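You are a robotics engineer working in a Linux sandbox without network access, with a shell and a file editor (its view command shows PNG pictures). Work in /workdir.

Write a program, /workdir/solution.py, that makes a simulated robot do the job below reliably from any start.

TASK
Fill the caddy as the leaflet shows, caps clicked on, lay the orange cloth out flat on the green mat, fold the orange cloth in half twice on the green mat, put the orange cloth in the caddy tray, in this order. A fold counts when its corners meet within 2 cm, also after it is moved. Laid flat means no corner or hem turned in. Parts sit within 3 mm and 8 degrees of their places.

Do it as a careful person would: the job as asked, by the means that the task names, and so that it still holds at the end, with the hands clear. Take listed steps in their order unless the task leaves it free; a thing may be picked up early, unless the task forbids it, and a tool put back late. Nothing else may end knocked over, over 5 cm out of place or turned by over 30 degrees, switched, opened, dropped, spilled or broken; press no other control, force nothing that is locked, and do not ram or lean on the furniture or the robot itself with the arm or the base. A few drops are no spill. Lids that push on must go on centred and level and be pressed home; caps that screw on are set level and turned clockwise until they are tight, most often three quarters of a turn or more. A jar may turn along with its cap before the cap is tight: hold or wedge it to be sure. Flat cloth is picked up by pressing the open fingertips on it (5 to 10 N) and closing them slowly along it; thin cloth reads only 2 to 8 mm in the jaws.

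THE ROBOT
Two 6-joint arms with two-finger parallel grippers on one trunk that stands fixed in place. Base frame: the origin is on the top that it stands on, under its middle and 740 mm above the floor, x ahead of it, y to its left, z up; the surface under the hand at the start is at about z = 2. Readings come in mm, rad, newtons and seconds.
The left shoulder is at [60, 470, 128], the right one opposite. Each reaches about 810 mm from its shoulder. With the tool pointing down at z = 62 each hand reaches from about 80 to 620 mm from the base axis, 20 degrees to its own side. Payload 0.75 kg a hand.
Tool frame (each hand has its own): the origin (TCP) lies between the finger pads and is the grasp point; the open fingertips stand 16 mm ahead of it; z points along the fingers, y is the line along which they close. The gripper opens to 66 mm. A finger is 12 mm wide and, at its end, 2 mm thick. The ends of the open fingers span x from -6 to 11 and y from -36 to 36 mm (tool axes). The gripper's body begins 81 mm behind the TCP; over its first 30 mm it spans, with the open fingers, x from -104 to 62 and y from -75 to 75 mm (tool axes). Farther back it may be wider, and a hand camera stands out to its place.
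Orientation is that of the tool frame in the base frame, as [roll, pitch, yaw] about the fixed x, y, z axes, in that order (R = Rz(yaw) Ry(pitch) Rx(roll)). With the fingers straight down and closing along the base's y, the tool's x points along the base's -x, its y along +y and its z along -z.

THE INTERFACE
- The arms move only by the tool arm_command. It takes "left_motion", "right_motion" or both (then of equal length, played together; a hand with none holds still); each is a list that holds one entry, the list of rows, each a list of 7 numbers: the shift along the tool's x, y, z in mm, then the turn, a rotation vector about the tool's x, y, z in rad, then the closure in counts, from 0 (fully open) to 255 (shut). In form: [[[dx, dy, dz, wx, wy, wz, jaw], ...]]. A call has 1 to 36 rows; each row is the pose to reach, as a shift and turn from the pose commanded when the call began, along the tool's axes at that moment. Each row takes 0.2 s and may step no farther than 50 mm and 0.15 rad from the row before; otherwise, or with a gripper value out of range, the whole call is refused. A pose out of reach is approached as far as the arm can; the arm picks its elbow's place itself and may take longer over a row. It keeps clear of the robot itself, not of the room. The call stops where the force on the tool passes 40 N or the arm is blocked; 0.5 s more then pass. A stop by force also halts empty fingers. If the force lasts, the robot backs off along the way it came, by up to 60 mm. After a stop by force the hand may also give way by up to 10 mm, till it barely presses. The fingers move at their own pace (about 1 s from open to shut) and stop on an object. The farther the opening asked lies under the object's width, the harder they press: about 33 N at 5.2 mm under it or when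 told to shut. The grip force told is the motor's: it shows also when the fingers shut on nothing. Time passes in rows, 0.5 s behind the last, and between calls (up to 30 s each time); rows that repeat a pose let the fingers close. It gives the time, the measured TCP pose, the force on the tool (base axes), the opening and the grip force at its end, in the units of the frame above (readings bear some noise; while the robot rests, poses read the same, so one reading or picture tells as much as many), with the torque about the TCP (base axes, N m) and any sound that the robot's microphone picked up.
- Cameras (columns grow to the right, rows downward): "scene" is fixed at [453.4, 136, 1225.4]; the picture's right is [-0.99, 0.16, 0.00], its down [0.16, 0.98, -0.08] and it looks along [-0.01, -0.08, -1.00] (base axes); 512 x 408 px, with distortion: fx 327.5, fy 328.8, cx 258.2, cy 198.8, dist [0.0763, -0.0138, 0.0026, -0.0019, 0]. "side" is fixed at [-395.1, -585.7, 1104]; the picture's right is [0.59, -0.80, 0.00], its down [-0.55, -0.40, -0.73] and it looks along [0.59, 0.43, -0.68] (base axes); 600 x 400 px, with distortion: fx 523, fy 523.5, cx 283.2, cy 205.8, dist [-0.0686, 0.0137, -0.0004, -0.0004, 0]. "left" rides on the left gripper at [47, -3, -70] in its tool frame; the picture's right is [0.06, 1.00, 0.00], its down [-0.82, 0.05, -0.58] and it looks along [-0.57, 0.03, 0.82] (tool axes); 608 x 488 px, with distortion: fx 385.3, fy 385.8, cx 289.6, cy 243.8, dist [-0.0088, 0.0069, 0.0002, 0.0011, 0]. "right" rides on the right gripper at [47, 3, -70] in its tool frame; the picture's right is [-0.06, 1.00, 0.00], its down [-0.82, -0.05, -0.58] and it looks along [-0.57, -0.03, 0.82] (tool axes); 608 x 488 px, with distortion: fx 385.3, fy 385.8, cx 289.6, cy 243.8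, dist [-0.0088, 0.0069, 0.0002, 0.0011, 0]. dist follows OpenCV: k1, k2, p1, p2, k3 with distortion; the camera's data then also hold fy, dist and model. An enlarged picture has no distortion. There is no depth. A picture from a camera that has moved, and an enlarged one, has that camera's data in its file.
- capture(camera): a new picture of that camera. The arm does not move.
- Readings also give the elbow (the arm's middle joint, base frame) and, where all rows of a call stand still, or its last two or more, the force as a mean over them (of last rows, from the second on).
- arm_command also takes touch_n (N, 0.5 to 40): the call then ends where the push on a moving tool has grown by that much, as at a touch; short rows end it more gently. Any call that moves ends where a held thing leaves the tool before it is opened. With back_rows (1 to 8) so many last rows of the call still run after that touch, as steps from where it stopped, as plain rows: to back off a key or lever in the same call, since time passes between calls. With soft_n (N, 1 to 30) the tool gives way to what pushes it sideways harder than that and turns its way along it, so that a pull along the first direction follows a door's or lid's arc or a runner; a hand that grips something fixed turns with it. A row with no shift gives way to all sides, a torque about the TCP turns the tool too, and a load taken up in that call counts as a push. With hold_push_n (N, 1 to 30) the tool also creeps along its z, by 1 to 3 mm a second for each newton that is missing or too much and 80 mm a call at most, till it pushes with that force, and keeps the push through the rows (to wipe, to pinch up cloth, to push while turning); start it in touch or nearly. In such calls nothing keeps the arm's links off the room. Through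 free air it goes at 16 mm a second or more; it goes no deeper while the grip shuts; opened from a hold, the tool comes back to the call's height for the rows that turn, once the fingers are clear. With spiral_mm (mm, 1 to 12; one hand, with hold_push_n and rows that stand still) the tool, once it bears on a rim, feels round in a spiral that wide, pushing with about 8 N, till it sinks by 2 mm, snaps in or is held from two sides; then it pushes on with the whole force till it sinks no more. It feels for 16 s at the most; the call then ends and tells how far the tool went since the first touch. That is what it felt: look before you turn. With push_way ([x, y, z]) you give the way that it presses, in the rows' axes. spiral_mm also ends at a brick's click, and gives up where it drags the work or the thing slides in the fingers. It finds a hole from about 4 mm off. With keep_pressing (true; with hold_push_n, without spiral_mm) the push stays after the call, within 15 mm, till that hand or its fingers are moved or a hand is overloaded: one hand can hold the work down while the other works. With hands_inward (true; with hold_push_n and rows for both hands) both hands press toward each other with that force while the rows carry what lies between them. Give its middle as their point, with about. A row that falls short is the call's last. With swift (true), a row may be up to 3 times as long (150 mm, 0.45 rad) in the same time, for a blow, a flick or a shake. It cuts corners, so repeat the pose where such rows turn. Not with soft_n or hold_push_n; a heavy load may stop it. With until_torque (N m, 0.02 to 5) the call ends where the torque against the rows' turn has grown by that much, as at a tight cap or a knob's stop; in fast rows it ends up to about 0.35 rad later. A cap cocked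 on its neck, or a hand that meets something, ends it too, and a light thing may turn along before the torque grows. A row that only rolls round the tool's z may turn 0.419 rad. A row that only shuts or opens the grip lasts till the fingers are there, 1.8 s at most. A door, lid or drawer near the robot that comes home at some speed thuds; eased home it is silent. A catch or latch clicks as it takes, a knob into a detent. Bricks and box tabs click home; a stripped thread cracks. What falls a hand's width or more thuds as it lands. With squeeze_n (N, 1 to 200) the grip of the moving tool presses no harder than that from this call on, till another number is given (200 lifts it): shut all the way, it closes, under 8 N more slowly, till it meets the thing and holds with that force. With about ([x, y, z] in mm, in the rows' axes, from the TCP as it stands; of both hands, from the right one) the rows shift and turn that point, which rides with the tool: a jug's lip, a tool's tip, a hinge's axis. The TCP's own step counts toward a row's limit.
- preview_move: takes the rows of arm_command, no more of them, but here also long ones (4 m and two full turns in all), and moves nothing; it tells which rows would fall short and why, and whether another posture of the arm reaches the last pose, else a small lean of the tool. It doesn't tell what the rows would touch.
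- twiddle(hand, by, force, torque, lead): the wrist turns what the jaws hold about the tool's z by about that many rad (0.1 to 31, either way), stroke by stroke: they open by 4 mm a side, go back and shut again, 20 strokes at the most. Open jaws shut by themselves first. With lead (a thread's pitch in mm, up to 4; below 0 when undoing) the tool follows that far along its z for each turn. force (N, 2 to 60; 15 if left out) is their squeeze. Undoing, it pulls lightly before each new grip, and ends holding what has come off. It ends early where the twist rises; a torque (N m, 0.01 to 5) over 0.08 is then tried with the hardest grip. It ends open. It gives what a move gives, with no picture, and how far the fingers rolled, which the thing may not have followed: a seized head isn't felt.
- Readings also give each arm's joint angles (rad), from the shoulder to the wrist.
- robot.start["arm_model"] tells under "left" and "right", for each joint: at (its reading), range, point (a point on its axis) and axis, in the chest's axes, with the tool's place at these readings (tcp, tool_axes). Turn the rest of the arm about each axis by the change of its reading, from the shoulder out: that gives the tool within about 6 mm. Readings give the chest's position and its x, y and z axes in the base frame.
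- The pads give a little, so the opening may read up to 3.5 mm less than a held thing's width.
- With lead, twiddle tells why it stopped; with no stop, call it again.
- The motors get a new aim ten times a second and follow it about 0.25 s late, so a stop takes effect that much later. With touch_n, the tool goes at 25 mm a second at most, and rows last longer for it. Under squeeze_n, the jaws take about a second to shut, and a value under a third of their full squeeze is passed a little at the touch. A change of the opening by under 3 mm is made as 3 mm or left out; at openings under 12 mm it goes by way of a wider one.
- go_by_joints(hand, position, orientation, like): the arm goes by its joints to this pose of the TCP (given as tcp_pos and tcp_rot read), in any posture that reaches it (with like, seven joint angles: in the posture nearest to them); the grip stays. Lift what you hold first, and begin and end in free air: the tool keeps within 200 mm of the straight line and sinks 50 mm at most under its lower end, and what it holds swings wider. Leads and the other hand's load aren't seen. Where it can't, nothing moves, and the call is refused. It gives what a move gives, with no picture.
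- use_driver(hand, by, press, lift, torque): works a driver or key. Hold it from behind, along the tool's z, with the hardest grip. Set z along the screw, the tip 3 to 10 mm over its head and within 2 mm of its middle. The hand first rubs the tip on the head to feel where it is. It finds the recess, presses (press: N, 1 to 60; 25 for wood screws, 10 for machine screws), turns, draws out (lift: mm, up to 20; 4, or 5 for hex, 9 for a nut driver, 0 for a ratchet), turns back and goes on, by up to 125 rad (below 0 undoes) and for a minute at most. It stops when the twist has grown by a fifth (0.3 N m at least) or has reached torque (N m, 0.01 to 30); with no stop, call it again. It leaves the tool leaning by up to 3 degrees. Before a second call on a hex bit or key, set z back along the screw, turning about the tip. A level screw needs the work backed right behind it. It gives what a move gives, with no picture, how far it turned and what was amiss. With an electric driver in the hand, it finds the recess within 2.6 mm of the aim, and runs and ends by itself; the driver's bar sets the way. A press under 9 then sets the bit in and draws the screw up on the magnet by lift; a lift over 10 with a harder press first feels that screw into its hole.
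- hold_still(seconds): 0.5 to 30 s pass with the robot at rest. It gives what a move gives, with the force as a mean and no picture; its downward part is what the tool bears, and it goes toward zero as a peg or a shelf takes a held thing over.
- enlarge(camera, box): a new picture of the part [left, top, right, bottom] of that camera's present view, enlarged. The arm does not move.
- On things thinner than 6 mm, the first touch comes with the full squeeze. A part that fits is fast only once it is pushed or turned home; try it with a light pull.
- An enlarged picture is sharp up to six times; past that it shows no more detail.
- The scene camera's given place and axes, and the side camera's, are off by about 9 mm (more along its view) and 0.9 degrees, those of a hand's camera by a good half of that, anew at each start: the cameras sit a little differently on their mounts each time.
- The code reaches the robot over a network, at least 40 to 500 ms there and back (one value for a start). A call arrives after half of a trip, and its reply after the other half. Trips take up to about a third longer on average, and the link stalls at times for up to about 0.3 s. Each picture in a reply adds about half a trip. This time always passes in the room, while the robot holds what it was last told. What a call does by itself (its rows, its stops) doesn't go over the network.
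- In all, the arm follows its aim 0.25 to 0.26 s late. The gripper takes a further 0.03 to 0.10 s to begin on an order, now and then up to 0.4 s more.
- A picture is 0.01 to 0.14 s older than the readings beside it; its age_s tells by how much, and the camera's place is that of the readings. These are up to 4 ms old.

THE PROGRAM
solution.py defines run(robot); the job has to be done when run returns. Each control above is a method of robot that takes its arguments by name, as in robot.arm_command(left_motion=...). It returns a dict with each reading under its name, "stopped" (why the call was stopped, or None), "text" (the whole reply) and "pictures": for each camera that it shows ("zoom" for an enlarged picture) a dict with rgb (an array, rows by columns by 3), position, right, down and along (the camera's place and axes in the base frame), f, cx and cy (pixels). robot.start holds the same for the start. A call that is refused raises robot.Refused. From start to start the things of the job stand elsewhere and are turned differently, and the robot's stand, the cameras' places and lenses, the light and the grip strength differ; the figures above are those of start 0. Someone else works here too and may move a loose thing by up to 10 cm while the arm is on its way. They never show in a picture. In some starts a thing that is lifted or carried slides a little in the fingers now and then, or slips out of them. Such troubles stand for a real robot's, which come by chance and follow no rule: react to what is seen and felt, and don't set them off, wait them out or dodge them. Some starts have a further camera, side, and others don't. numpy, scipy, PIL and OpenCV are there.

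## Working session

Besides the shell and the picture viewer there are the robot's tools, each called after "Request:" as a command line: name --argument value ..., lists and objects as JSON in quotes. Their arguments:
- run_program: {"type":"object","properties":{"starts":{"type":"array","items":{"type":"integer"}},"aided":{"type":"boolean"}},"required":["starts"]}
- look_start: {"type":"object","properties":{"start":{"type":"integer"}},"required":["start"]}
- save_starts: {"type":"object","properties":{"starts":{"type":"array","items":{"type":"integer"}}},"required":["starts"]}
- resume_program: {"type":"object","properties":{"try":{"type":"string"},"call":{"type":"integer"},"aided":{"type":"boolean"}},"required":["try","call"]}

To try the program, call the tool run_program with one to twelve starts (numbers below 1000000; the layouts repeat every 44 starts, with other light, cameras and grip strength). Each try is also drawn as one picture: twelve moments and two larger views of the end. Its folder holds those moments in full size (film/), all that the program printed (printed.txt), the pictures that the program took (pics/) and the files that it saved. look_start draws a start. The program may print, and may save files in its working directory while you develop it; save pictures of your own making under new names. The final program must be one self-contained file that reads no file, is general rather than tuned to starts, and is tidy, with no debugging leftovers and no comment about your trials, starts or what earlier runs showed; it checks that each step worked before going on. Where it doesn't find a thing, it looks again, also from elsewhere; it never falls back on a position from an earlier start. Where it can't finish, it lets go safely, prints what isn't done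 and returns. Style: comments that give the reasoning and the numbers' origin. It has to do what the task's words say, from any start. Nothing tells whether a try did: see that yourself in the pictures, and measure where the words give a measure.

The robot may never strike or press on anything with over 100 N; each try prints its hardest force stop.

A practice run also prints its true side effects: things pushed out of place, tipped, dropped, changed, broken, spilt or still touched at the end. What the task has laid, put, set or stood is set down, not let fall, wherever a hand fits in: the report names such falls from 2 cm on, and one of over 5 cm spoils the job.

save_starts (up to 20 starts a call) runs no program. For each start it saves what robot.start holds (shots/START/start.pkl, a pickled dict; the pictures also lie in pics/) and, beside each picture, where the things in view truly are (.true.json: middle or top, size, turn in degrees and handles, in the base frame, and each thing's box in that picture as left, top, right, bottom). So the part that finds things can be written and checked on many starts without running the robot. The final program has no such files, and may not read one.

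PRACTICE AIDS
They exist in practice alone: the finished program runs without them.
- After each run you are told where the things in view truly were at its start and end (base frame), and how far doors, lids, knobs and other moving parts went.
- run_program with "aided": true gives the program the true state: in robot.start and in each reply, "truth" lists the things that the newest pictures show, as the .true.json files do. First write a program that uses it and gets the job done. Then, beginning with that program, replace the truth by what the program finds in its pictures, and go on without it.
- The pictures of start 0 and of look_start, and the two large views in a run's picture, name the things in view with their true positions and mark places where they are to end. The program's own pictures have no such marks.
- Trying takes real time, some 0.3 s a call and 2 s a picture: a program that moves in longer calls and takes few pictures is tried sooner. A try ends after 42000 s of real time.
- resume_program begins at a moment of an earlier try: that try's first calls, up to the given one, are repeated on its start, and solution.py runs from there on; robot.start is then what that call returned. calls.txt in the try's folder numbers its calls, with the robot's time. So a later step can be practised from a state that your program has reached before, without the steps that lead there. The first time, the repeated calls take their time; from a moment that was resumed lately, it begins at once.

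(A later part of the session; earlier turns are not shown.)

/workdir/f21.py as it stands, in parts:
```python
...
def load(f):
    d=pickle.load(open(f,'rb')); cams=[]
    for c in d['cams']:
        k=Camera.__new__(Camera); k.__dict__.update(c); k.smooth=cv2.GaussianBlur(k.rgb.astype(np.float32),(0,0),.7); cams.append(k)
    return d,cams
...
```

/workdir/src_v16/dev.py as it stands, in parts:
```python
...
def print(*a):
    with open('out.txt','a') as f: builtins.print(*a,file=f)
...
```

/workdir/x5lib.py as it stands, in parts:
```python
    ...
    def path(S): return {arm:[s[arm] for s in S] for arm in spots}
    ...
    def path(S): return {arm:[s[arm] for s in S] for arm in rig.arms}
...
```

Request:
run_program --starts '[200,201,202,203,204,205,206,207,208,209,210,211]'

```text
start 200: the program ran to its end; ended at 2240 s after 1469 calls; force stops 0; side effects: none; picture: runs/067_start200/film.png
truly, at the start (base frame, mm): screen spray middle [584.0, 177.0, 45.0], turned -143.0 degrees; putty pot middle [555.0, 332.0, 22.0], turned -177.0 degrees; red dust brush middle [607.0, 271.0, 39.0], turned -92.0 degrees; yellow swab tube middle [665.0, 385.0, 35.0], turned -104.0 degrees; teal spray cap middle [701.0, 255.0, 13.0], turned -54.0 degrees; purple pot cap middle [659.0, 123.0, 5.0], turned -149.0 degrees; black tube cap middle [555.0, 232.0, 7.0], turned -63.0 degrees; orange cloth middle [344.0, -384.0, 25.0], its own corners [[318.0, -411.0, 1.0], [392.0, -464.0, 1.0], [336.0, -461.0, 32.0], [382.0, -305.0, 9.0]], 20% lying open; green mat top [374.0, -40.0, 2.0], turned -90.0 degrees; caddy tray top [306.0, 280.0, 4.0], turned -90.0 degrees; test charger middle [345.0, 795.0, 19.0], turned -90.0 degrees; yellow mended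 phone middle [467.0, 755.0, 77.0], turned -90.0 degrees; green mended phone middle [467.0, 675.0, 77.0], turned -90.0 degrees; blue mended phone middle [467.0, 835.0, 77.0], turned -90.0 degrees; charging lead plug middle [324.0, 602.0, 4.0], turned 0.0 degrees; charging lead plug middle [282.0, 602.0, 4.0], turned 0.0 degrees
truly, at the end (base frame, mm): screen spray middle [434.0, 348.0, 49.0], turned -132.0 degrees; putty pot middle [433.0, 294.0, 26.0], turned 151.0 degrees; red dust brush middle [434.0, 246.0, 43.0], turned -126.0 degrees; yellow swab tube middle [433.0, 208.0, 39.0], turned -131.0 degrees; teal spray cap middle [434.0, 348.0, 85.0], turned 27.0 degrees; purple pot cap middle [433.0, 294.0, 45.0], turned -152.0 degrees; black tube cap middle [433.0, 208.0, 73.0], turned -77.0 degrees; orange cloth middle [408.0, -120.0, 12.0], its own corners [[318.0, -236.0, 3.0], [432.0, -149.0, 8.0], [413.0, 49.0, 14.0], [410.0, -152.0, 8.0]], 30% lying open; green mat top [374.0, -40.0, 2.0], turned -90.0 degrees; caddy tray top [306.0, 280.0, 4.0], turned -90.0 degrees; white charging lead middle [303.0, 494.0, 2.0]; care caddy middle [337.0, 280.0, 12.0], turned -90.0 degrees; white charging lead middle [225.0, 494.0, 2.0]; white charging lead middle [381.0, 494.0, 2.0]; black mended phone middle [467.0, 595.0, 77.0], turned -90.0 degrees; charging lead plug middle [282.0, 602.0, 4.0], turned 0.0 degrees
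The cloth has to be laid out again: the layers of the cloth do not lie on each other.
The cloth has to be laid out again: the corners of the second fold do not meet.
The cloth has to be laid out again: the pinch did not gather the cloth evenly.
The cloth has to be laid out again: the layers of the cloth do not lie on each other.
Not done: lay the cloth out flat, fold it in half twice, put it in the tray (there is no time left to lay the cloth out anew).

start 201: the program ran to its end; ended at 724 s after 546 calls; force stops 0; side effects: none; picture: runs/067_start201/film.png
truly, at the start (base frame, mm): screen spray middle [523.0, 353.0, 45.0], turned -1.0 degrees; putty pot middle [592.0, 38.0, 22.0], turned -162.0 degrees; red dust brush middle [584.0, 172.0, 39.0], turned -108.0 degrees; yellow swab tube middle [564.0, 403.0, 35.0], turned 31.0 degrees; teal spray cap middle [631.0, 314.0, 13.0], turned -115.0 degrees; purple pot cap middle [448.0, 496.0, 5.0], turned 135.0 degrees; black tube cap middle [625.0, 169.0, 7.0], turned 135.0 degrees; orange cloth middle [298.0, -379.0, 21.0], its own corners [[269.0, -403.0, 1.0], [341.0, -474.0, 1.0], [279.0, -445.0, 35.0], [330.0, -328.0, 1.0]], 19% lying open; green mat top [374.0, -40.0, 2.0], turned -90.0 degrees; caddy tray top [306.0, 280.0, 4.0], turned -90.0 degrees; test charger middle [345.0, 795.0, 19.0], turned -90.0 degrees; yellow mended phone middle [467.0, 755.0, 77.0], turned -90.0 degrees; green mended phone middle [467.0, 675.0, 77.0], turned -90.0 degrees; blue mended phone middle [467.0, 835.0, 77.0], turned -90.0 degrees; charging lead plug middle [324.0, 602.0, 4.0], turned 0.0 degrees; charging lead plug middle [282.0, 602.0, 4.0], turned 0.0 degrees
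truly, at the end (base frame, mm): screen spray middle [433.0, 348.0, 49.0], turned -5.0 degrees; putty pot middle [433.0, 293.0, 26.0], turned -171.0 degrees; red dust brush middle [434.0, 246.0, 43.0], turned -131.0 degrees; yellow swab tube middle [434.0, 208.0, 39.0], turned 3.0 degrees; teal spray cap middle [433.0, 348.0, 85.0], turned -118.0 degrees; purple pot cap middle [433.0, 293.0, 45.0], turned 106.0 degrees; black tube cap middle [434.0, 208.0, 73.0], turned -141.0 degrees; orange cloth middle [318.0, 291.0, 7.0], its own corners [[285.0, 207.0, 8.0], [283.0, 208.0, 5.0], [284.0, 207.0, 5.0], [276.0, 209.0, 16.0]], 25% lying open; green mat top [374.0, -40.0, 2.0], turned -90.0 degrees; caddy tray top [306.0, 280.0, 4.0], turned -90.0 degrees; white charging lead middle [303.0, 494.0, 2.0]; white charging lead middle [225.0, 494.0, 2.0]; white charging lead middle [381.0, 494.0, 2.0]; care caddy middle [337.0, 280.0, 12.0], turned -90.0 degrees; black mended phone middle [467.0, 595.0, 77.0], turned -90.0 degrees; charging lead plug middle [282.0, 602.0, 4.0], turned 0.0 degrees
The job is done.

start 202: the program ran to its end; ended at 1497 s after 981 calls; force stops 0; side effects: none; picture: runs/067_start202/film.png
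truly, at the start (base frame, mm): screen spray middle [660.0, 297.0, 45.0], turned 61.0 degrees; putty pot middle [688.0, 61.0, 22.0], turned -71.0 degrees; red dust brush middle [600.0, 270.0, 39.0], turned -101.0 degrees; yellow swab tube middle [629.0, 79.0, 35.0], turned 121.0 degrees; teal spray cap middle [524.0, 273.0, 13.0], turned -169.0 degrees; purple pot cap middle [522.0, 197.0, 5.0], turned 103.0 degrees; black tube cap middle [627.0, 201.0, 7.0], turned -59.0 degrees; orange cloth middle [350.0, -440.0, 21.0], its own corners [[339.0, -459.0, 1.0], [418.0, -509.0, 17.0], [354.0, -506.0, 21.0], [365.0, -367.0, 5.0]], 20% lying open; green mat top [374.0, -90.0, 2.0], turned -90.0 degrees; caddy tray top [306.0, 230.0, 4.0], turned -90.0 degrees; test charger middle [345.0, 745.0, 19.0], turned -90.0 degrees; yellow mended phone middle [467.0, 705.0, 77.0], turned -90.0 degrees; blue mended phone middle [467.0, 785.0, 77.0], turned -90.0 degrees; green mended phone middle [467.0, 625.0, 77.0], turned -90.0 degrees; white mended phone middle [467.0, 865.0, 77.0], turned -90.0 degrees; black mended phone middle [467.0, 545.0, 77.0], turned -90.0 degrees
truly, at the end (base frame, mm): screen spray middle [433.0, 298.0, 49.0], turned 40.0 degrees; putty pot middle [432.0, 244.0, 26.0], turned -58.0 degrees; red dust brush middle [433.0, 196.0, 43.0], turned -140.0 degrees; yellow swab tube middle [433.0, 158.0, 39.0], turned -179.0 degrees; teal spray cap middle [433.0, 298.0, 85.0], turned -170.0 degrees; purple pot cap middle [432.0, 244.0, 45.0], turned 81.0 degrees; black tube cap middle [433.0, 158.0, 73.0], turned -77.0 degrees; orange cloth middle [314.0, 238.0, 9.0], its own corners [[258.0, 163.0, 7.0], [290.0, 159.0, 17.0], [272.0, 161.0, 11.0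], [272.0, 158.0, 12.0]], 26% lying open; green mat top [374.0, -90.0, 2.0], turned -90.0 degrees; caddy tray top [306.0, 231.0, 4.0], turned -90.0 degrees; white charging lead middle [303.0, 444.0, 2.0]; white charging lead middle [225.0, 444.0, 2.0]; white charging lead middle [381.0, 444.0, 2.0]; black mended phone middle [467.0, 545.0, 77.0], turned -90.0 degrees; charging lead plug middle [324.0, 552.0, 4.0], turned 0.0 degrees; care caddy middle [337.0, 231.0, 12.0], turned -90.0 degrees
The cloth has to be laid out again: the layers of the cloth do not lie on each other.
The cloth has to be laid out again: the top layer's corner does not meet the others.
The job is done.

start 203: the program ran to its end; ended at 1266 s after 799 calls; force stops 0; side effects: none; picture: runs/067_start203/film.png
truly, at the start (base frame, mm): screen spray middle [500.0, 492.0, 45.0], turned 132.0 degrees; putty pot middle [608.0, 114.0, 22.0], turned -172.0 degrees; red dust brush middle [520.0, 355.0, 39.0], turned -75.0 degrees; yellow swab tube middle [602.0, 309.0, 35.0], turned -153.0 degrees; teal spray cap middle [517.0, 272.0, 13.0], turned 170.0 degrees; purple pot cap middle [655.0, 300.0, 5.0], turned -179.0 degrees; black tube cap middle [577.0, 251.0, 7.0], turned -87.0 degrees; orange cloth middle [366.0, -406.0, 23.0], its own corners [[333.0, -420.0, 1.0], [386.0, -494.0, 1.0], [337.0, -472.0, 7.0], [424.0, -341.0, 2.0]], 19% lying open; green mat top [374.0, -40.0, 2.0], turned -90.0 degrees; caddy tray top [306.0, 280.0, 4.0], turned -90.0 degrees; test charger middle [345.0, 795.0, 19.0], turned -90.0 degrees; yellow mended phone middle [467.0, 755.0, 77.0], turned -90.0 degrees; green mended phone middle [467.0, 675.0, 77.0], turned -90.0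 degrees; blue mended phone middle [467.0, 835.0, 77.0], turned -90.0 degrees; charging lead plug middle [282.0, 602.0, 4.0], turned 0.0 degrees; charging lead plug middle [324.0, 602.0, 4.0], turned 0.0 degrees
truly, at the end (base frame, mm): screen spray middle [434.0, 347.0, 49.0], turned 54.0 degrees; putty pot middle [434.0, 294.0, 26.0], turned -107.0 degrees; red dust brush middle [434.0, 245.0, 43.0], turned -137.0 degrees; yellow swab tube middle [434.0, 207.0, 39.0], turned -170.0 degrees; teal spray cap middle [434.0, 347.0, 85.0], turned 175.0 degrees; purple pot cap middle [434.0, 294.0, 45.0], turned -142.0 degrees; black tube cap middle [434.0, 207.0, 73.0], turned -116.0 degrees; orange cloth middle [314.0, 282.0, 7.0], its own corners [[270.0, 200.0, 9.0], [270.0, 201.0, 5.0], [261.0, 209.0, 10.0], [264.0, 205.0, 7.0]], 26% lying open; green mat top [374.0, -40.0, 2.0], turned -90.0 degrees; caddy tray top [307.0, 280.0, 4.0], turned -90.0 degrees; white charging lead middle [303.0, 494.0, 2.0]; white charging lead middle [225.0, 494.0, 2.0]; white charging lead middle [381.0, 494.0, 2.0]; care caddy middle [338.0, 279.0, 12.0], turned -90.0 degrees; black mended phone middle [467.0, 595.0, 77.0], turned -90.0 degrees; charging lead plug middle [282.0, 602.0, 4.0], turned 0.0 degrees
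The cloth has to be laid out again: the top layer's corner does not meet the others.
The job is done.

start 204: the program ran to its end; ended at 578 s after 441 calls; force stops 0; side effects: none; picture: runs/067_start204/film.png
truly, at the start (base frame, mm): screen spray middle [592.0, 451.0, 45.0], turned -171.0 degrees; putty pot middle [582.0, 339.0, 22.0], turned -104.0 degrees; red dust brush middle [527.0, 243.0, 39.0], turned -56.0 degrees; yellow swab tube middle [538.0, 406.0, 35.0], turned 67.0 degrees; teal spray cap middle [596.0, 281.0, 13.0], turned -96.0 degrees; purple pot cap middle [675.0, 304.0, 5.0], turned -97.0 degrees; black tube cap middle [634.0, 146.0, 7.0], turned 115.0 degrees; orange cloth middle [348.0, -407.0, 23.0], its own corners [[308.0, -441.0, 1.0], [392.0, -497.0, 1.0], [324.0, -478.0, 28.0], [367.0, -361.0, 1.0]], 19% lying open; green mat top [374.0, -40.0, 2.0], turned -90.0 degrees; caddy tray top [306.0, 280.0, 4.0], turned -90.0 degrees; test charger middle [345.0, 795.0, 19.0], turned -90.0 degrees; yellow mended phone middle [467.0, 755.0, 77.0], turned -90.0 degrees; green mended phone middle [467.0, 675.0, 77.0], turned -90.0 degrees; blue mended phone middle [467.0, 835.0, 77.0], turned -90.0 degrees; charging lead plug middle [282.0, 602.0, 4.0], turned 0.0 degrees; charging lead plug middle [324.0, 602.0, 4.0], turned 0.0 degrees
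truly, at the end (base frame, mm): screen spray middle [433.0, 349.0, 49.0], turned 171.0 degrees; putty pot middle [432.0, 296.0, 26.0], turned -144.0 degrees; red dust brush middle [432.0, 247.0, 43.0], turned -106.0 degrees; yellow swab tube middle [432.0, 208.0, 39.0], turned 39.0 degrees; teal spray cap middle [433.0, 349.0, 85.0], turned -95.0 degrees; purple pot cap middle [432.0, 296.0, 45.0], turned -63.0 degrees; black tube cap middle [432.0, 208.0, 73.0], turned 105.0 degrees; orange cloth middle [304.0, 286.0, 7.0], its own corners [[258.0, 204.0, 5.0], [257.0, 205.0, 5.0], [261.0, 206.0, 5.0], [249.0, 218.0, 11.0]], 26% lying open; green mat top [374.0, -40.0, 2.0], turned -90.0 degrees; caddy tray top [305.0, 281.0, 4.0], turned -90.0 degrees; white charging lead middle [303.0, 494.0, 2.0]; care caddy middle [336.0, 281.0, 12.0], turned -90.0 degrees; white charging lead middle [225.0, 494.0, 2.0]; white charging lead middle [381.0, 494.0, 2.0]; black mended phone middle [467.0, 595.0, 77.0], turned -90.0 degrees; charging lead plug middle [282.0, 602.0, 4.0], turned 0.0 degrees
The job is done.

start 205: the program ran to its end; ended at 1120 s after 704 calls; force stops 0; side effects: none; picture: runs/067_start205/film.png
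truly, at the start (base frame, mm): screen spray middle [554.0, 343.0, 45.0], turned -24.0 degrees; putty pot middle [561.0, 200.0, 22.0], turned 46.0 degrees; red dust brush middle [642.0, 221.0, 39.0], turned -123.0 degrees; yellow swab tube middle [607.0, 330.0, 35.0], turned -126.0 degrees; teal spray cap middle [536.0, 420.0, 13.0], turned 81.0 degrees; purple pot cap middle [691.0, 247.0, 5.0], turned -107.0 degrees; black tube cap middle [680.0, 28.0, 7.0], turned 172.0 degrees; orange cloth middle [306.0, -405.0, 24.0], its own corners [[266.0, -430.0, 1.0], [335.0, -493.0, 1.0], [285.0, -484.0, 23.0], [305.0, -311.0, 5.0]], 18% lying open; green mat top [374.0, -40.0, 2.0], turned -90.0 degrees; caddy tray top [306.0, 280.0, 4.0], turned -90.0 degrees; test charger middle [345.0, 795.0, 19.0], turned -90.0 degrees; yellow mended phone middle [467.0, 755.0, 77.0], turned -90.0 degrees; green mended phone middle [467.0, 675.0, 77.0], turned -90.0 degrees; blue mended phone middle [467.0, 835.0, 77.0], turned -90.0 degrees; charging lead plug middle [282.0, 602.0, 4.0], turned 0.0 degrees; charging lead plug middle [324.0, 602.0, 4.0], turned 0.0 degrees
truly, at the end (base frame, mm): screen spray middle [434.0, 347.0, 49.0], turned -28.0 degrees; putty pot middle [434.0, 293.0, 26.0], turned 27.0 degrees; red dust brush middle [434.0, 245.0, 43.0], turned -165.0 degrees; yellow swab tube middle [433.0, 207.0, 39.0], turned -149.0 degrees; teal spray cap middle [434.0, 347.0, 85.0], turned 67.0 degrees; purple pot cap middle [434.0, 293.0, 45.0], turned -153.0 degrees; black tube cap middle [433.0, 207.0, 73.0], turned -154.0 degrees; orange cloth middle [308.0, 280.0, 7.0], its own corners [[260.0, 201.0, 6.0], [261.0, 204.0, 5.0], [257.0, 201.0, 7.0], [258.0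, 199.0, 7.0]], 26% lying open; green mat top [374.0, -40.0, 2.0], turned -90.0 degrees; caddy tray top [306.0, 280.0, 4.0], turned -90.0 degrees; white charging lead middle [303.0, 494.0, 2.0]; care caddy middle [337.0, 279.0, 12.0], turned -90.0 degrees; white charging lead middle [381.0, 494.0, 2.0]; white charging lead middle [225.0, 494.0, 2.0]; black mended phone middle [467.0, 595.0, 77.0], turned -90.0 degrees; charging lead plug middle [324.0, 602.0, 4.0], turned 0.0 degrees
The job is done.

start 206: the program ran to its end; ended at 816 s after 545 calls; force stops 0; side effects: none; picture: runs/067_start206/film.png
truly, at the start (base frame, mm): screen spray middle [530.0, 428.0, 45.0], turned -161.0 degrees; putty pot middle [589.0, 208.0, 22.0], turned 168.0 degrees; red dust brush middle [715.0, 187.0, 39.0], turned -90.0 degrees; yellow swab tube middle [676.0, 247.0, 35.0], turned -29.0 degrees; teal spray cap middle [535.0, 244.0, 13.0], turned -67.0 degrees; purple pot cap middle [676.0, 342.0, 5.0], turned 87.0 degrees; black tube cap middle [614.0, 148.0, 7.0], turned 117.0 degrees; orange cloth middle [312.0, -373.0, 18.0], its own corners [[299.0, -402.0, 1.0], [388.0, -436.0, 1.0], [311.0, -441.0, 23.0], [304.0, -265.0, 9.0]], 19% lying open; green mat top [374.0, -40.0, 2.0], turned -90.0 degrees; caddy tray top [306.0, 280.0, 4.0], turned -90.0 degrees; test charger middle [345.0, 795.0, 19.0], turned -90.0 degrees; yellow mended phone middle [467.0, 755.0, 77.0], turned -90.0 degrees; green mended phone middle [467.0, 675.0, 77.0], turned -90.0 degrees; blue mended phone middle [467.0, 835.0, 77.0], turned -90.0 degrees; charging lead plug middle [282.0, 602.0, 4.0], turned 0.0 degrees; charging lead plug middle [324.0, 602.0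, 4.0], turned 0.0 degrees
truly, at the end (base frame, mm): screen spray middle [435.0, 347.0, 49.0], turned -174.0 degrees; putty pot middle [434.0, 293.0, 26.0], turned -120.0 degrees; red dust brush middle [434.0, 244.0, 43.0], turned -142.0 degrees; yellow swab tube middle [435.0, 206.0, 39.0], turned -55.0 degrees; teal spray cap middle [435.0, 347.0, 85.0], turned -61.0 degrees; purple pot cap middle [434.0, 293.0, 45.0], turned 118.0 degrees; black tube cap middle [435.0, 206.0, 73.0], turned 111.0 degrees; orange cloth middle [315.0, 282.0, 7.0], its own corners [[271.0, 196.0, 6.0], [270.0, 203.0, 5.0], [264.0, 209.0, 15.0], [267.0, 206.0, 6.0]], 27% lying open; green mat top [374.0, -40.0, 2.0], turned -90.0 degrees; caddy tray top [307.0, 279.0, 4.0], turned -90.0 degrees; white charging lead middle [303.0, 494.0, 2.0]; care caddy middle [338.0, 279.0, 12.0], turned -90.0 degrees; white charging lead middle [381.0, 494.0, 2.0]; white charging lead middle [225.0, 494.0, 2.0]; black mended phone middle [467.0, 595.0, 77.0], turned -90.0 degrees; charging lead plug middle [324.0, 602.0, 4.0], turned 0.0 degrees
The job is done.

start 207: the program ran to its end; ended at 2609 s after 1704 calls; force stops 0; side effects: none; picture: runs/067_start207/film.png
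truly, at the start (base frame, mm): screen spray middle [502.0, 470.0, 45.0], turned -147.0 degrees; putty pot middle [617.0, 107.0, 22.0], turned -12.0 degrees; red dust brush middle [541.0, 222.0, 39.0], turned -53.0 degrees; yellow swab tube middle [585.0, 271.0, 35.0], turned -174.0 degrees; teal spray cap middle [569.0, 355.0, 13.0], turned -92.0 degrees; purple pot cap middle [517.0, 391.0, 5.0], turned -7.0 degrees; black tube cap middle [682.0, 224.0, 7.0], turned -23.0 degrees; orange cloth middle [279.0, -366.0, 17.0], its own corners [[252.0, -385.0, 1.0], [294.0, -462.0, 17.0], [249.0, -431.0, 18.0], [314.0, -281.0, 1.0]], 21% lying open; green mat top [374.0, -40.0, 2.0], turned -90.0 degrees; caddy tray top [306.0, 280.0, 4.0], turned -90.0 degrees; test charger middle [345.0, 795.0, 19.0], turned -90.0 degrees; yellow mended phone middle [467.0, 755.0, 77.0], turned -90.0 degrees; green mended phone middle [467.0, 675.0, 77.0], turned -90.0 degrees; blue mended phone middle [467.0, 835.0, 77.0], turned -90.0 degrees; charging lead plug middle [282.0, 602.0, 4.0], turned 0.0 degrees; charging lead plug middle [324.0, 602.0, 4.0], turned 0.0 degrees
truly, at the end (base frame, mm): screen spray middle [433.0, 348.0, 49.0], turned -75.0 degrees; putty pot middle [432.0, 294.0, 26.0], turned -26.0 degrees; red dust brush middle [432.0, 246.0, 43.0], turned -102.0 degrees; yellow swab tube middle [433.0, 208.0, 39.0], turned 172.0 degrees; teal spray cap middle [433.0, 348.0, 85.0], turned -93.0 degrees; purple pot cap middle [432.0, 294.0, 45.0], turned -45.0 degrees; black tube cap middle [433.0, 208.0, 73.0], turned -21.0 degrees; orange cloth middle [313.0, -52.0, 3.0], its own corners [[176.0, -188.0, 2.0], [437.0, -176.0, 3.0], [453.0, 77.0, 3.0], [179.0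, 87.0, 1.0]], 99% lying open; green mat top [374.0, -40.0, 2.0], turned -90.0 degrees; caddy tray top [306.0, 280.0, 4.0], turned -90.0 degrees; white charging lead middle [303.0, 494.0, 2.0]; white charging lead middle [225.0, 494.0, 2.0]; white charging lead middle [381.0, 494.0, 2.0]; care caddy middle [337.0, 280.0, 12.0], turned -90.0 degrees; black mended phone middle [467.0, 595.0, 77.0], turned -90.0 degrees; charging lead plug middle [282.0, 602.0, 4.0], turned 0.0 degrees
The cloth has to be laid out again: the pinch did not gather the cloth evenly.
The cloth has to be laid out again: the pinch did not gather the cloth evenly.
The cloth has to be laid out again: the corners of the second fold do not meet.
The cloth has to be laid out again: the layers of the cloth do not lie on each other.
The cloth has to be laid out again: the fingers did not get both corners smoothly.
The cloth has to be laid out again: the fingers did not get both corners smoothly.
Not done: lay the cloth out flat, fold it in half twice, put it in the tray (there is no time left to lay the cloth out anew).

start 208: the program ran to its end; ended at 897 s after 582 calls; force stops 0; side effects: none; picture: runs/067_start208/film.png
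truly, at the start (base frame, mm): screen spray middle [607.0, 75.0, 45.0], turned 118.0 degrees; putty pot middle [459.0, 470.0, 22.0], turned -14.0 degrees; red dust brush middle [529.0, 309.0, 39.0], turned -102.0 degrees; yellow swab tube middle [569.0, 312.0, 35.0], turned 148.0 degrees; teal spray cap middle [669.0, 373.0, 13.0], turned 132.0 degrees; purple pot cap middle [520.0, 366.0, 5.0], turned 169.0 degrees; black tube cap middle [583.0, 176.0, 7.0], turned 59.0 degrees; orange cloth middle [373.0, -369.0, 20.0], its own corners [[346.0, -380.0, 1.0], [393.0, -472.0, 1.0], [332.0, -432.0, 28.0], [425.0, -331.0, 3.0]], 19% lying open; green mat top [374.0, -40.0, 2.0], turned -90.0 degrees; caddy tray top [306.0, 280.0, 4.0], turned -90.0 degrees; yellow mended phone middle [467.0, 755.0, 77.0], turned -90.0 degrees; test charger middle [345.0, 795.0, 19.0], turned -90.0 degrees; green mended phone middle [467.0, 675.0, 77.0], turned -90.0 degrees; blue mended phone middle [467.0, 835.0, 77.0], turned -90.0 degrees; black mended phone middle [467.0, 595.0, 77.0], turned -90.0 degrees; charging lead plug middle [324.0, 602.0, 4.0], turned 0.0 degrees
truly, at the end (base frame, mm): screen spray middle [433.0, 348.0, 49.0], turned 134.0 degrees; putty pot middle [433.0, 294.0, 26.0], turned 28.0 degrees; red dust brush middle [433.0, 247.0, 43.0], turned -159.0 degrees; yellow swab tube middle [433.0, 208.0, 39.0], turned 131.0 degrees; teal spray cap middle [433.0, 348.0, 85.0], turned 114.0 degrees; purple pot cap middle [433.0, 294.0, 45.0], turned 133.0 degrees; black tube cap middle [433.0, 208.0, 73.0], turned 52.0 degrees; orange cloth middle [308.0, 290.0, 8.0], its own corners [[255.0, 215.0, 11.0], [253.0, 217.0, 5.0], [255.0, 212.0, 6.0], [261.0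, 212.0, 12.0]], 25% lying open; green mat top [374.0, -40.0, 2.0], turned -90.0 degrees; caddy tray top [306.0, 280.0, 4.0], turned -90.0 degrees; white charging lead middle [303.0, 494.0, 2.0]; care caddy middle [337.0, 280.0, 12.0], turned -90.0 degrees; white charging lead middle [225.0, 494.0, 2.0]; white charging lead middle [381.0, 494.0, 2.0]; black mended phone middle [467.0, 595.0, 77.0], turned -90.0 degrees; charging lead plug middle [282.0, 602.0, 4.0], turned 0.0 degrees
The job is done.

start 209: the program ran to its end; ended at 680 s after 464 calls; force stops 0; side effects: none; picture: runs/067_start209/film.png
truly, at the start (base frame, mm): screen spray middle [662.0, 202.0, 45.0], turned -75.0 degrees; putty pot middle [614.0, 20.0, 22.0], turned 114.0 degrees; red dust brush middle [595.0, 236.0, 39.0], turned -57.0 degrees; yellow swab tube middle [582.0, 329.0, 35.0], turned -79.0 degrees; teal spray cap middle [538.0, 298.0, 13.0], turned -145.0 degrees; purple pot cap middle [594.0, 176.0, 5.0], turned 117.0 degrees; black tube cap middle [510.0, 179.0, 7.0], turned -174.0 degrees; orange cloth middle [391.0, -422.0, 23.0], its own corners [[361.0, -463.0, 1.0], [447.0, -511.0, 1.0], [380.0, -492.0, 32.0], [401.0, -375.0, 1.0]], 19% lying open; green mat top [374.0, -90.0, 2.0], turned -90.0 degrees; caddy tray top [306.0, 230.0, 4.0], turned -90.0 degrees; yellow mended phone middle [467.0, 705.0, 77.0], turned -90.0 degrees; test charger middle [345.0, 745.0, 19.0], turned -90.0 degrees; blue mended phone middle [467.0, 785.0, 77.0], turned -90.0 degrees; green mended phone middle [467.0, 625.0, 77.0], turned -90.0 degrees; white mended phone middle [467.0, 865.0, 77.0], turned -90.0 degrees; black mended phone middle [467.0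, 545.0, 77.0], turned -90.0 degrees
truly, at the end (base frame, mm): screen spray middle [433.0, 298.0, 49.0], turned -100.0 degrees; putty pot middle [432.0, 245.0, 26.0], turned 81.0 degrees; red dust brush middle [433.0, 196.0, 43.0], turned -93.0 degrees; yellow swab tube middle [433.0, 158.0, 39.0], turned -104.0 degrees; teal spray cap middle [433.0, 298.0, 85.0], turned -152.0 degrees; purple pot cap middle [432.0, 245.0, 45.0], turned -134.0 degrees; black tube cap middle [433.0, 158.0, 73.0], turned 179.0 degrees; orange cloth middle [311.0, 234.0, 7.0], its own corners [[267.0, 153.0, 8.0], [265.0, 157.0, 6.0], [265.0, 155.0, 6.0], [267.0, 154.0, 16.0]], 26% lying open; green mat top [374.0, -90.0, 2.0], turned -90.0 degrees; caddy tray top [306.0, 231.0, 4.0], turned -90.0 degrees; white charging lead middle [303.0, 444.0, 2.0]; white charging lead middle [381.0, 444.0, 2.0]; white charging lead middle [225.0, 444.0, 2.0]; black mended phone middle [467.0, 545.0, 77.0], turned -90.0 degrees; charging lead plug middle [324.0, 552.0, 4.0], turned 0.0 degrees; charging lead plug middle [282.0, 552.0, 4.0], turned 0.0 degrees
The job is done.

start 210: the program ran to its end; ended at 2624 s after 1824 calls; force stops 0; side effects: none; picture: runs/067_start210/film.png
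truly, at the start (base frame, mm): screen spray middle [516.0, 247.0, 45.0], turned 164.0 degrees; putty pot middle [599.0, 368.0, 22.0], turned 61.0 degrees; red dust brush middle [597.0, 257.0, 39.0], turned -111.0 degrees; yellow swab tube middle [571.0, 456.0, 35.0], turned -39.0 degrees; teal spray cap middle [679.0, 276.0, 13.0], turned -154.0 degrees; purple pot cap middle [614.0, 80.0, 5.0], turned -174.0 degrees; black tube cap middle [553.0, 195.0, 7.0], turned -132.0 degrees; orange cloth middle [303.0, -402.0, 19.0], its own corners [[277.0, -434.0, 2.0], [369.0, -488.0, 1.0], [308.0, -476.0, 41.0], [288.0, -297.0, 42.0]], 22% lying open; green mat top [374.0, -40.0, 2.0], turned -90.0 degrees; caddy tray top [306.0, 280.0, 4.0], turned -90.0 degrees; test charger middle [345.0, 795.0, 19.0], turned -90.0 degrees; yellow mended phone middle [467.0, 755.0, 77.0], turned -90.0 degrees; green mended phone middle [467.0, 675.0, 77.0], turned -90.0 degrees; blue mended phone middle [467.0, 835.0, 77.0], turned -90.0 degrees; charging lead plug middle [282.0, 602.0, 4.0], turned 0.0 degrees; charging lead plug middle [324.0, 602.0, 4.0], turned 0.0 degrees
truly, at the end (base frame, mm): screen spray middle [433.0, 348.0, 49.0], turned 171.0 degrees; putty pot middle [432.0, 293.0, 26.0], turned 18.0 degrees; red dust brush middle [433.0, 245.0, 43.0], turned -143.0 degrees; yellow swab tube middle [433.0, 207.0, 39.0], turned -73.0 degrees; teal spray cap middle [433.0, 348.0, 85.0], turned -108.0 degrees; purple pot cap middle [432.0, 293.0, 45.0], turned -163.0 degrees; black tube cap middle [433.0, 207.0, 73.0], turned -138.0 degrees; orange cloth middle [276.0, 18.0, 17.0], its own corners [[360.0, 3.0, 31.0], [358.0, 44.0, 4.0], [279.0, -1.0, 3.0], [292.0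, -9.0, 3.0]], 24% lying open; green mat top [374.0, -40.0, 2.0], turned -90.0 degrees; caddy tray top [306.0, 280.0, 4.0], turned -90.0 degrees; white charging lead middle [303.0, 494.0, 2.0]; white charging lead middle [225.0, 494.0, 2.0]; white charging lead middle [381.0, 494.0, 2.0]; care caddy middle [337.0, 280.0, 12.0], turned -90.0 degrees; black mended phone middle [467.0, 595.0, 77.0], turned -90.0 degrees; charging lead plug middle [282.0, 602.0, 4.0], turned 0.0 degrees
The tip of one corner of the cloth stays turned in.
The cloth has to be laid out again: the top layer's corner does not meet the others.
The cloth has to be laid out again: the pinch did not gather the cloth evenly.
The cloth has to be laid out again: the layers of the cloth do not lie on each other.
Not done: fold it in half twice, put it in the tray (the fingers did not get both corners smoothly).

start 211: the program ran to its end; ended at 1216 s after 682 calls; force stops 0; side effects: none; picture: runs/067_start211/film.png
truly, at the start (base frame, mm): screen spray middle [450.0, 415.0, 45.0], turned 34.0 degrees; putty pot middle [571.0, 286.0, 22.0], turned 131.0 degrees; red dust brush middle [499.0, 149.0, 39.0], turned -86.0 degrees; yellow swab tube middle [643.0, 376.0, 35.0], turned 136.0 degrees; teal spray cap middle [540.0, 385.0, 13.0], turned 49.0 degrees; purple pot cap middle [562.0, 190.0, 5.0], turned -5.0 degrees; black tube cap middle [576.0, 131.0, 7.0], turned 7.0 degrees; orange cloth middle [304.0, -434.0, 22.0], its own corners [[253.0, -459.0, 1.0], [313.0, -541.0, 1.0], [268.0, -475.0, 41.0], [352.0, -340.0, 1.0]], 21% lying open; green mat top [374.0, -90.0, 2.0], turned -90.0 degrees; caddy tray top [306.0, 230.0, 4.0], turned -90.0 degrees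; yellow mended phone middle [467.0, 705.0, 77.0], turned -90.0 degrees; test charger middle [345.0, 745.0, 19.0], turned -90.0 degrees; blue mended phone middle [467.0, 785.0, 77.0], turned -90.0 degrees; green mended phone middle [467.0, 625.0, 77.0], turned -90.0 degrees; white mended phone middle [467.0, 865.0, 77.0], turned -90.0 degrees; black mended phone middle [467.0, 545.0, 77.0], turned -90.0 degrees
truly, at the end (base frame, mm): screen spray middle [433.0, 298.0, 49.0], turned 63.0 degrees; putty pot middle [432.0, 245.0, 26.0], turned 97.0 degrees; red dust brush middle [433.0, 196.0, 43.0], turned -132.0 degrees; yellow swab tube middle [432.0, 158.0, 39.0], turned 105.0 degrees; teal spray cap middle [433.0, 298.0, 85.0], turned 36.0 degrees; purple pot cap middle [432.0, 245.0, 45.0], turned -30.0 degrees; black tube cap middle [432.0, 158.0, 73.0], turned 24.0 degrees; orange cloth middle [303.0, 234.0, 7.0], its own corners [[259.0, 154.0, 5.0], [250.0, 169.0, 11.0], [263.0, 151.0, 10.0], [255.0, 152.0, 7.0]], 26% lying open; green mat top [374.0, -90.0, 2.0], turned -90.0 degrees; caddy tray top [306.0, 231.0, 4.0], turned -90.0 degrees; white charging lead middle [303.0, 444.0, 2.0]; white charging lead middle [225.0, 444.0, 2.0]; white charging lead middle [381.0, 444.0, 2.0]; black mended phone middle [467.0, 545.0, 77.0], turned -90.0 degrees; charging lead plug middle [282.0, 552.0, 4.0], turned 0.0 degrees; charging lead plug middle [324.0, 552.0, 4.0], turned 0.0 degrees
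The cloth has to be laid out again: the layers of the cloth do not lie on each other.
The job is done.
```

```bash
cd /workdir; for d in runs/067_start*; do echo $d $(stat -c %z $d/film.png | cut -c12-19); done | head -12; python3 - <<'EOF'
import numpy as np
E={201:[[285,207,8],[283,208,5],[284,207,5],[276,209,16]],202:[[258,163,7],[290,159,17],[272,161,11],[272,158,12]],203:[[270,200,9],[270,201,5],[261,209,10],[264,205,7]],204:[[258,204,5],[257,205,5],[261,206,5],[249,218,11]],205:[[260,201,6],[261,204,5],[257,201,7],[258,199,7]],206:[[271,196,6],[270,203,5],[264,209,15],[267,206,6]],208:[[255,215,11],[253,217,5],[255,212,6],[261,212,12]],209:[[267,153,8],[265,157,6],[265,155,6],[267,154,16]],211:[[259,154,5],[250,169,11],[263,151,10],[255,152,7]]}
for k,C in E.items():
    C=np.array(C,float); D=np.linalg.norm(C[:,None]-C,axis=-1); print(k,D.max().round(1),D[np.triu_indices(4,1)].round())
EOF
```

```text
runs/067_start200 18:27:14
runs/067_start201 14:28:17
runs/067_start202 16:08:18
runs/067_start203 15:43:59
runs/067_start204 14:17:58
runs/067_start205 15:05:08
runs/067_start206 14:38:06
runs/067_start207 18:25:11
runs/067_start208 14:58:12
runs/067_start209 14:25:42
runs/067_start210 18:30:12
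runs/067_start211 15:30:12
201 13.7 [ 4.  3. 12.  1. 13. 14.]
202 33.8 [34. 15. 16. 19. 19.  3.]
203 13.0 [ 4. 13.  8. 13.  7.  6.]
204 18.0 [ 1.  4. 18.  4. 16. 18.]
205 6.2 [3. 3. 3. 5. 6. 2.]
206 17.3 [ 7. 17. 11. 13.  4. 10.]
208 11.7 [ 7.  6.  7.  5. 12.  8.]
209 10.6 [ 5.  3.  8.  2. 11. 10.]
211 22.2 [18.  7.  5. 22. 18.  9.]
```

```bash
cd /workdir; tail -12 runs/067_start202/calls.txt | cut -c1-220; ls runs/067_start202/pics | tail -12; ls runs/067_start202/film | head -20; cat f24.py | head -40
```

```text
970 1480.6 s arm_command
971 1481.5 s go_by_joints
972 1483.9 s arm_command
973 1484.1 s capture
974 1488.0 s arm_command
975 1488.2 s capture
976 1488.8 s capture
977 1490.6 s arm_command
978 1491.4 s arm_command
979 1492.3 s go_by_joints
980 1493.2 s go_by_joints
981 1496.7 s arm_command
967_left.json
967_left.png
968_right.json
968_right.png
975_left.json
975_left.png
976_right.json
976_right.png
994_right.json
994_right.png
996_right.json
996_right.png
00_0s.png
01_42s.png
02_93s.png
03_148s.png
04_229s.png
05_354s.png
06_545s.png
07_675s.png
08_832s.png
09_1028s.png
10_1268s.png
11_1497s.png
from f21 import *
for f in sorted(glob.glob('runs/06[1-5]_start*/o*.pkl')):
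    d=pickle.load(open(f,'rb'))
    if not d['tag'].startswith('box') or d['C'][:,1].mean()<60 or np.ptp(d['C'],axis=0).max()>60: continue
    d,cams=load(f); C=d['C']; o=Outline(cams,d['around']); ax,size=o.box(-Y); t,i,_=ax.T
    lag=Folding.top_hem_lag(o,o.squared(t,-i),t,i); ok=lag<=20 and size.sum()<=288 and o.area>=.925*size.prod()
    print('%.0f:%.0f%s'%(length(C[:,None]-C).max(),lag,'+' if ok else '-'),end=' ')
```

View /workdir/runs/067_start202/film.png

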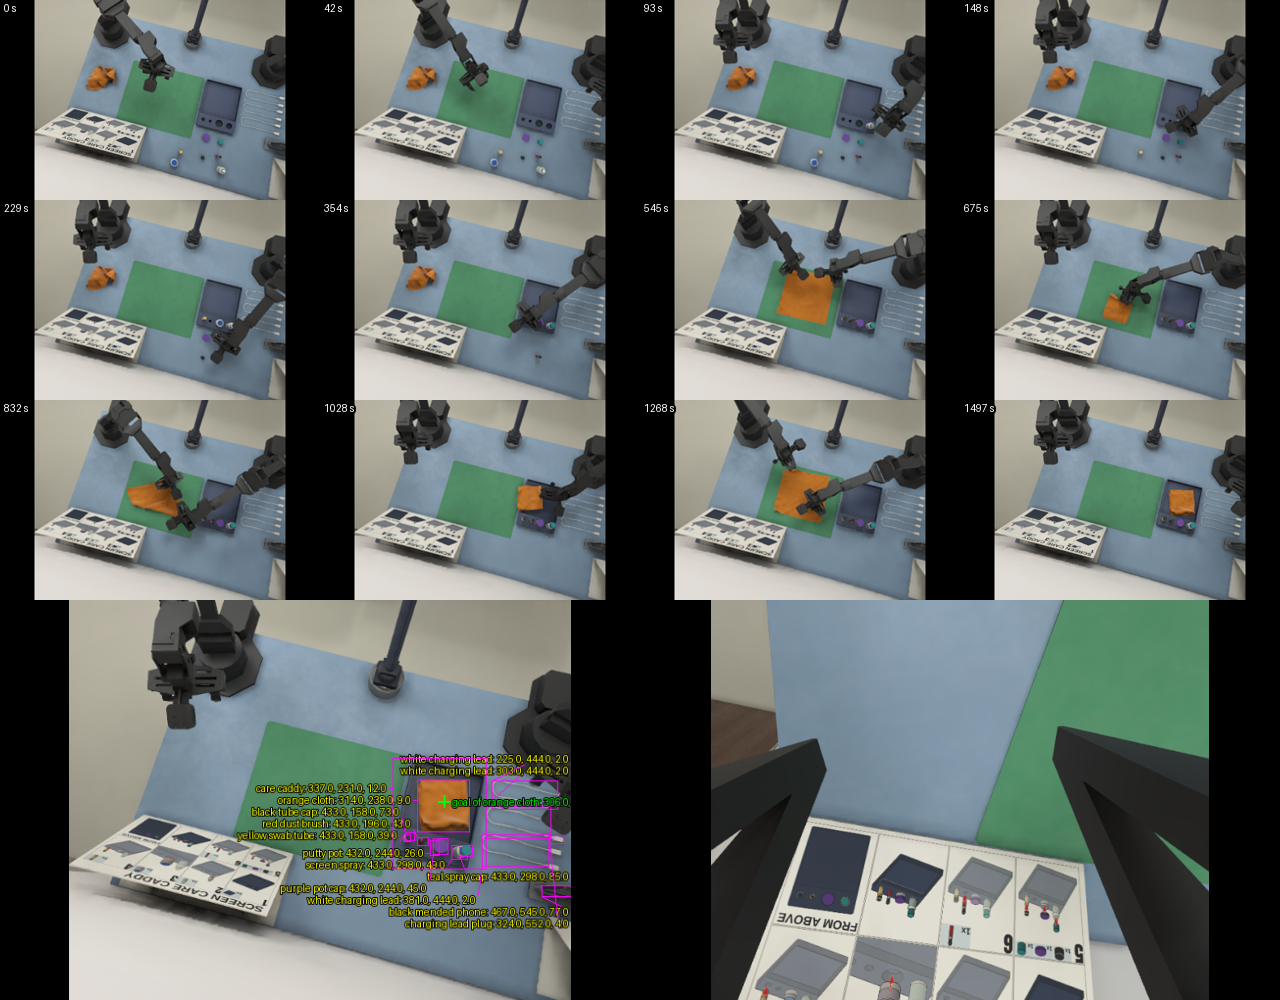

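```bash
cd /workdir; ls runs/067_start202/pics/*.png | xargs -n1 basename | sort -n | tail -14 | tr '\n' ' '; grep -c capture runs/067_start202/calls.txt; ls runs/067_start202/pics/*.png | wc -l; cat runs/067_start202/pics/976_right.json | head -c 700; echo; cat f21.py | head -30; cat pz.py | head -30
```

```text
965_right.png 967_left.png 968_right.png 975_left.png 976_right.png 994_right.png 996_right.png 1017_left.png 1018_right.png 1020_left.png 1023_left.png 1039_left.png 1041_left.png 1042_right.png 214
218
{"position": [508.6, -94.7, 189.5], "right": [-0.022, -0.9996, -0.0153], "down": [-0.8424, 0.0102, 0.5388], "along": [-0.5384, 0.0247, -0.8423], "f": 385.3, "cx": 289.6, "cy": 243.8, "fy": 385.8, "dist": [-0.0088, 0.0069, 0.0002, 0.0011, 0], "model": "radial", "age_s": 0.041}
# f21.py run:start[:k] ... : plan views of the open corner in the tray from each camera, with true corners
import sys,glob,pickle,re,cv2,numpy as np
sys.path.insert(0,'/workdir')
src=''.join(open(f).read() for f in sorted(glob.glob('/workdir/src/[a-z]_*.py'))); exec(src)
def load(f):
    d=pickle.load(open(f,'rb')); cams=[]
    for c in d['cams']:
        k=Camera.__new__(Camera); k.__dict__.update(c); k.smooth=cv2.GaussianBlur(k.rgb.astype(np.float32),(0,0),.7); cams.append(k)
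    return d,cams
if __name__=='__main__':
  rows=[]
  for a in sys.argv[1:]:
    r,s=a.split(':'); fs=[f for f in sorted(glob.glob(f'runs/{r}_start{s}/o*.pkl'))]
    d,cams=load(fs[-1]); C=d['C']; m=C.mean(0); ims=[]
    for cam in cams[:2]:
        u=cam.project(m); cr=cv2.getRectSubPix(cam.rgb[...,::-1].copy(),(90,90),tuple(u)); cr=cv2.resize(cr,(360,360),interpolation=cv2.INTER_CUBIC)
        for k,p in enumerate(C): cv2.circle(cr,tuple(((cam.project(p)-u+44.5)*4+1.5).astype(int).tolist()),2,(255,0,0),-1)
        cv2.putText(cr,f'{a} {np.round(cam.position-m)}',(4,16),0,.45,(255,255,255),1); ims.append(cr)
    rows.append(np.hstack(ims))
  while len(rows)%2: rows.append(rows[0]*0)
  cv2.imwrite('v/a.png',np.vstack([np.hstack(rows[i:i+2]) for i in range(0,len(rows),2)]))
# pz.py COLS run:start:call,... : crops of the orange area from the program's pictures
import sys,glob,pickle,cv2,numpy as np
cols=int(sys.argv[1]); ims=[]
for a in sys.argv[2:]:
    r,s,cs=a.split(':'); d=f'runs/{r}_start{s}'; log=pickle.load(open(d+'/log.pkl','rb'))
    caps=[i+1 for i,l in enumerate(log) if l['call'] in('capture','enlarge')]
    fs=[f for f in sorted(glob.glob(d+'/pics/*.png'),key=lambda f:int(f.split('/')[-1].split('_')[0])) if not f.split('/')[-1].startswith('000')]
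    for c in cs.split(','):
        k=max(i for i,n in enumerate(caps) if n<=int(c)); im=cv2.imread(fs[k]); f=im.astype(float)
        m=((f[...,2]>1.3*f[...,1])&(f[...,1]>1.3*f[...,0])&(f[...,2]>70)).astype(np.uint8); n,l,st,_=cv2.connectedComponentsWithStats(m); x,y,w,h,_=st[1+np.argmax(st[1:,4])]
        S=max(w,h)+16; cr=cv2.getRectSubPix(im,(int(S),int(S)),(x+w/2,y+h/2)); cr=cv2.resize(cr,(400,400),interpolation=cv2.INTER_CUBIC)
        cv2.putText(cr,f'{s}:{caps[k]}',(4,16),0,.5,(255,255,255),1); ims.append(cr)
while len(ims)%cols: ims.append(ims[0]*0)
cv2.imwrite('v/a.png',np.vstack([np.hstack(ims[i:i+cols]) for i in range(0,len(ims),cols)]))
```

```bash
cd /workdir; cat > q1.py <<'EOF'
# helpers for clean runs
import sys,glob,json,cv2,numpy as np,os
def pics(run):
    out=[]
    for f in sorted(glob.glob(f'/workdir/runs/{run}/pics/*.png'),key=lambda f:int(os.path.basename(f).split('_')[0])):
        n,c=os.path.basename(f)[:-4].split('_')[:2]
        if int(n)==0 or c not in('left','right'): continue
        j=json.load(open(f[:-3]+'json')); p=np.array(j['position']); a=np.array(j['along']); out.append((int(n),c,f,p,p-a*p[2]/a[2],j))
    return out
def crop(f,size=320,pad=14,txt=''):
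    im=cv2.imread(f); g=im.astype(float)
    m=((g[...,2]>1.3*g[...,1])&(g[...,1]>1.3*g[...,0])&(g[...,2]>70)).astype(np.uint8); n,l,st,_=cv2.connectedComponentsWithStats(m)
    if n<2: return np.zeros((size,size,3),np.uint8),0
    x,y,w,h,A=st[1+np.argmax(st[1:,4])]; S=max(w,h)+pad
    cr=cv2.resize(cv2.getRectSubPix(im,(int(S),int(S)),(x+w/2,y+h/2)),(size,size),interpolation=cv2.INTER_CUBIC if S<size else cv2.INTER_AREA)
    cv2.putText(cr,txt,(4,14),0,.45,(255,255,255),1); return cr,A
def sheet(ims,cols):
    while len(ims)%cols: ims.append(ims[0]*0)
    cv2.imwrite('/workdir/v/a.png',np.vstack([np.hstack(ims[i:i+cols]) for i in range(0,len(ims),cols)]))
if __name__=='__main__':
    ims=[]
    for s in range(200,212):
        P=pics(f'067_start{s}')
        for a,b in zip(P,P[1:]):
            if a[1]=='left' and b[1]=='right' and b[0]==a[0]+1 and b[4][1]>90 and b[0]>330:
                c,A=crop(b[2],300,txt=f'{s}:{b[0]}')
                if A>5000: ims.append(c); print(s,b[0],b[3].round(),b[4].round(),A)
    sheet(ims,5)
EOF
python3 q1.py | head -40
```

```text
200 714 [196. -29. 343.] [342. 344.   0.] 9151
200 738 [186. -49. 346.] [334. 330.   0.] 8228
200 1352 [197. -33. 347.] [350. 347.   0.] 9504
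200 1376 [188. -53. 343.] [338. 321.   0.] 8660
201 591 [189. -24. 341.] [357. 389.   0.] 9541
202 546 [194. -71. 345.] [343. 300.   0.] 10257
202 565 [200. -96. 342.] [357. 269.   0.] 9351
202 762 [193. -73. 343.] [340. 292.   0.] 10259
202 780 [196. -98. 342.] [354. 265.   0.] 9269
202 1042 [194. -71. 342.] [341. 296.   0.] 10489
203 607 [199. -28. 343.] [304. 398.   0.] 9220
203 626 [190. -77. 347.] [309. 354.   0.] 7345
203 854 [200. -27. 346.] [307. 410.   0.] 9514
204 482 [182. -15. 343.] [375. 412.   0.] 9764
205 758 [190. -15. 343.] [377. 421.   0.] 10211
206 594 [191. -31. 343.] [329. 333.   0.] 9640
207 933 [198. -28. 347.] [323. 395.   0.] 9585
207 952 [187. -76. 340.] [308. 317.   0.] 7653
207 1457 [ 191. -159.  427.] [293. 114.   0.] 13241
208 632 [193. -24. 346.] [328. 414.   0.] 9435
209 509 [183. -67. 345.] [359. 379.   0.] 9854
210 1056 [188. -24. 347.] [336. 433.   0.] 9647
210 1074 [191. -71. 343.] [351. 369.   0.] 7882
210 1677 [191. -23. 341.] [333. 415.   0.] 10268
210 1696 [182. -71. 345.] [332. 377.   0.] 8177
211 522 [186. -79. 339.] [321. 279.   0.] 10144
211 541 [199. -67. 375.] [324. 266.   0.] 10003
211 737 [189. -76. 348.] [338. 314.   0.] 9792
```

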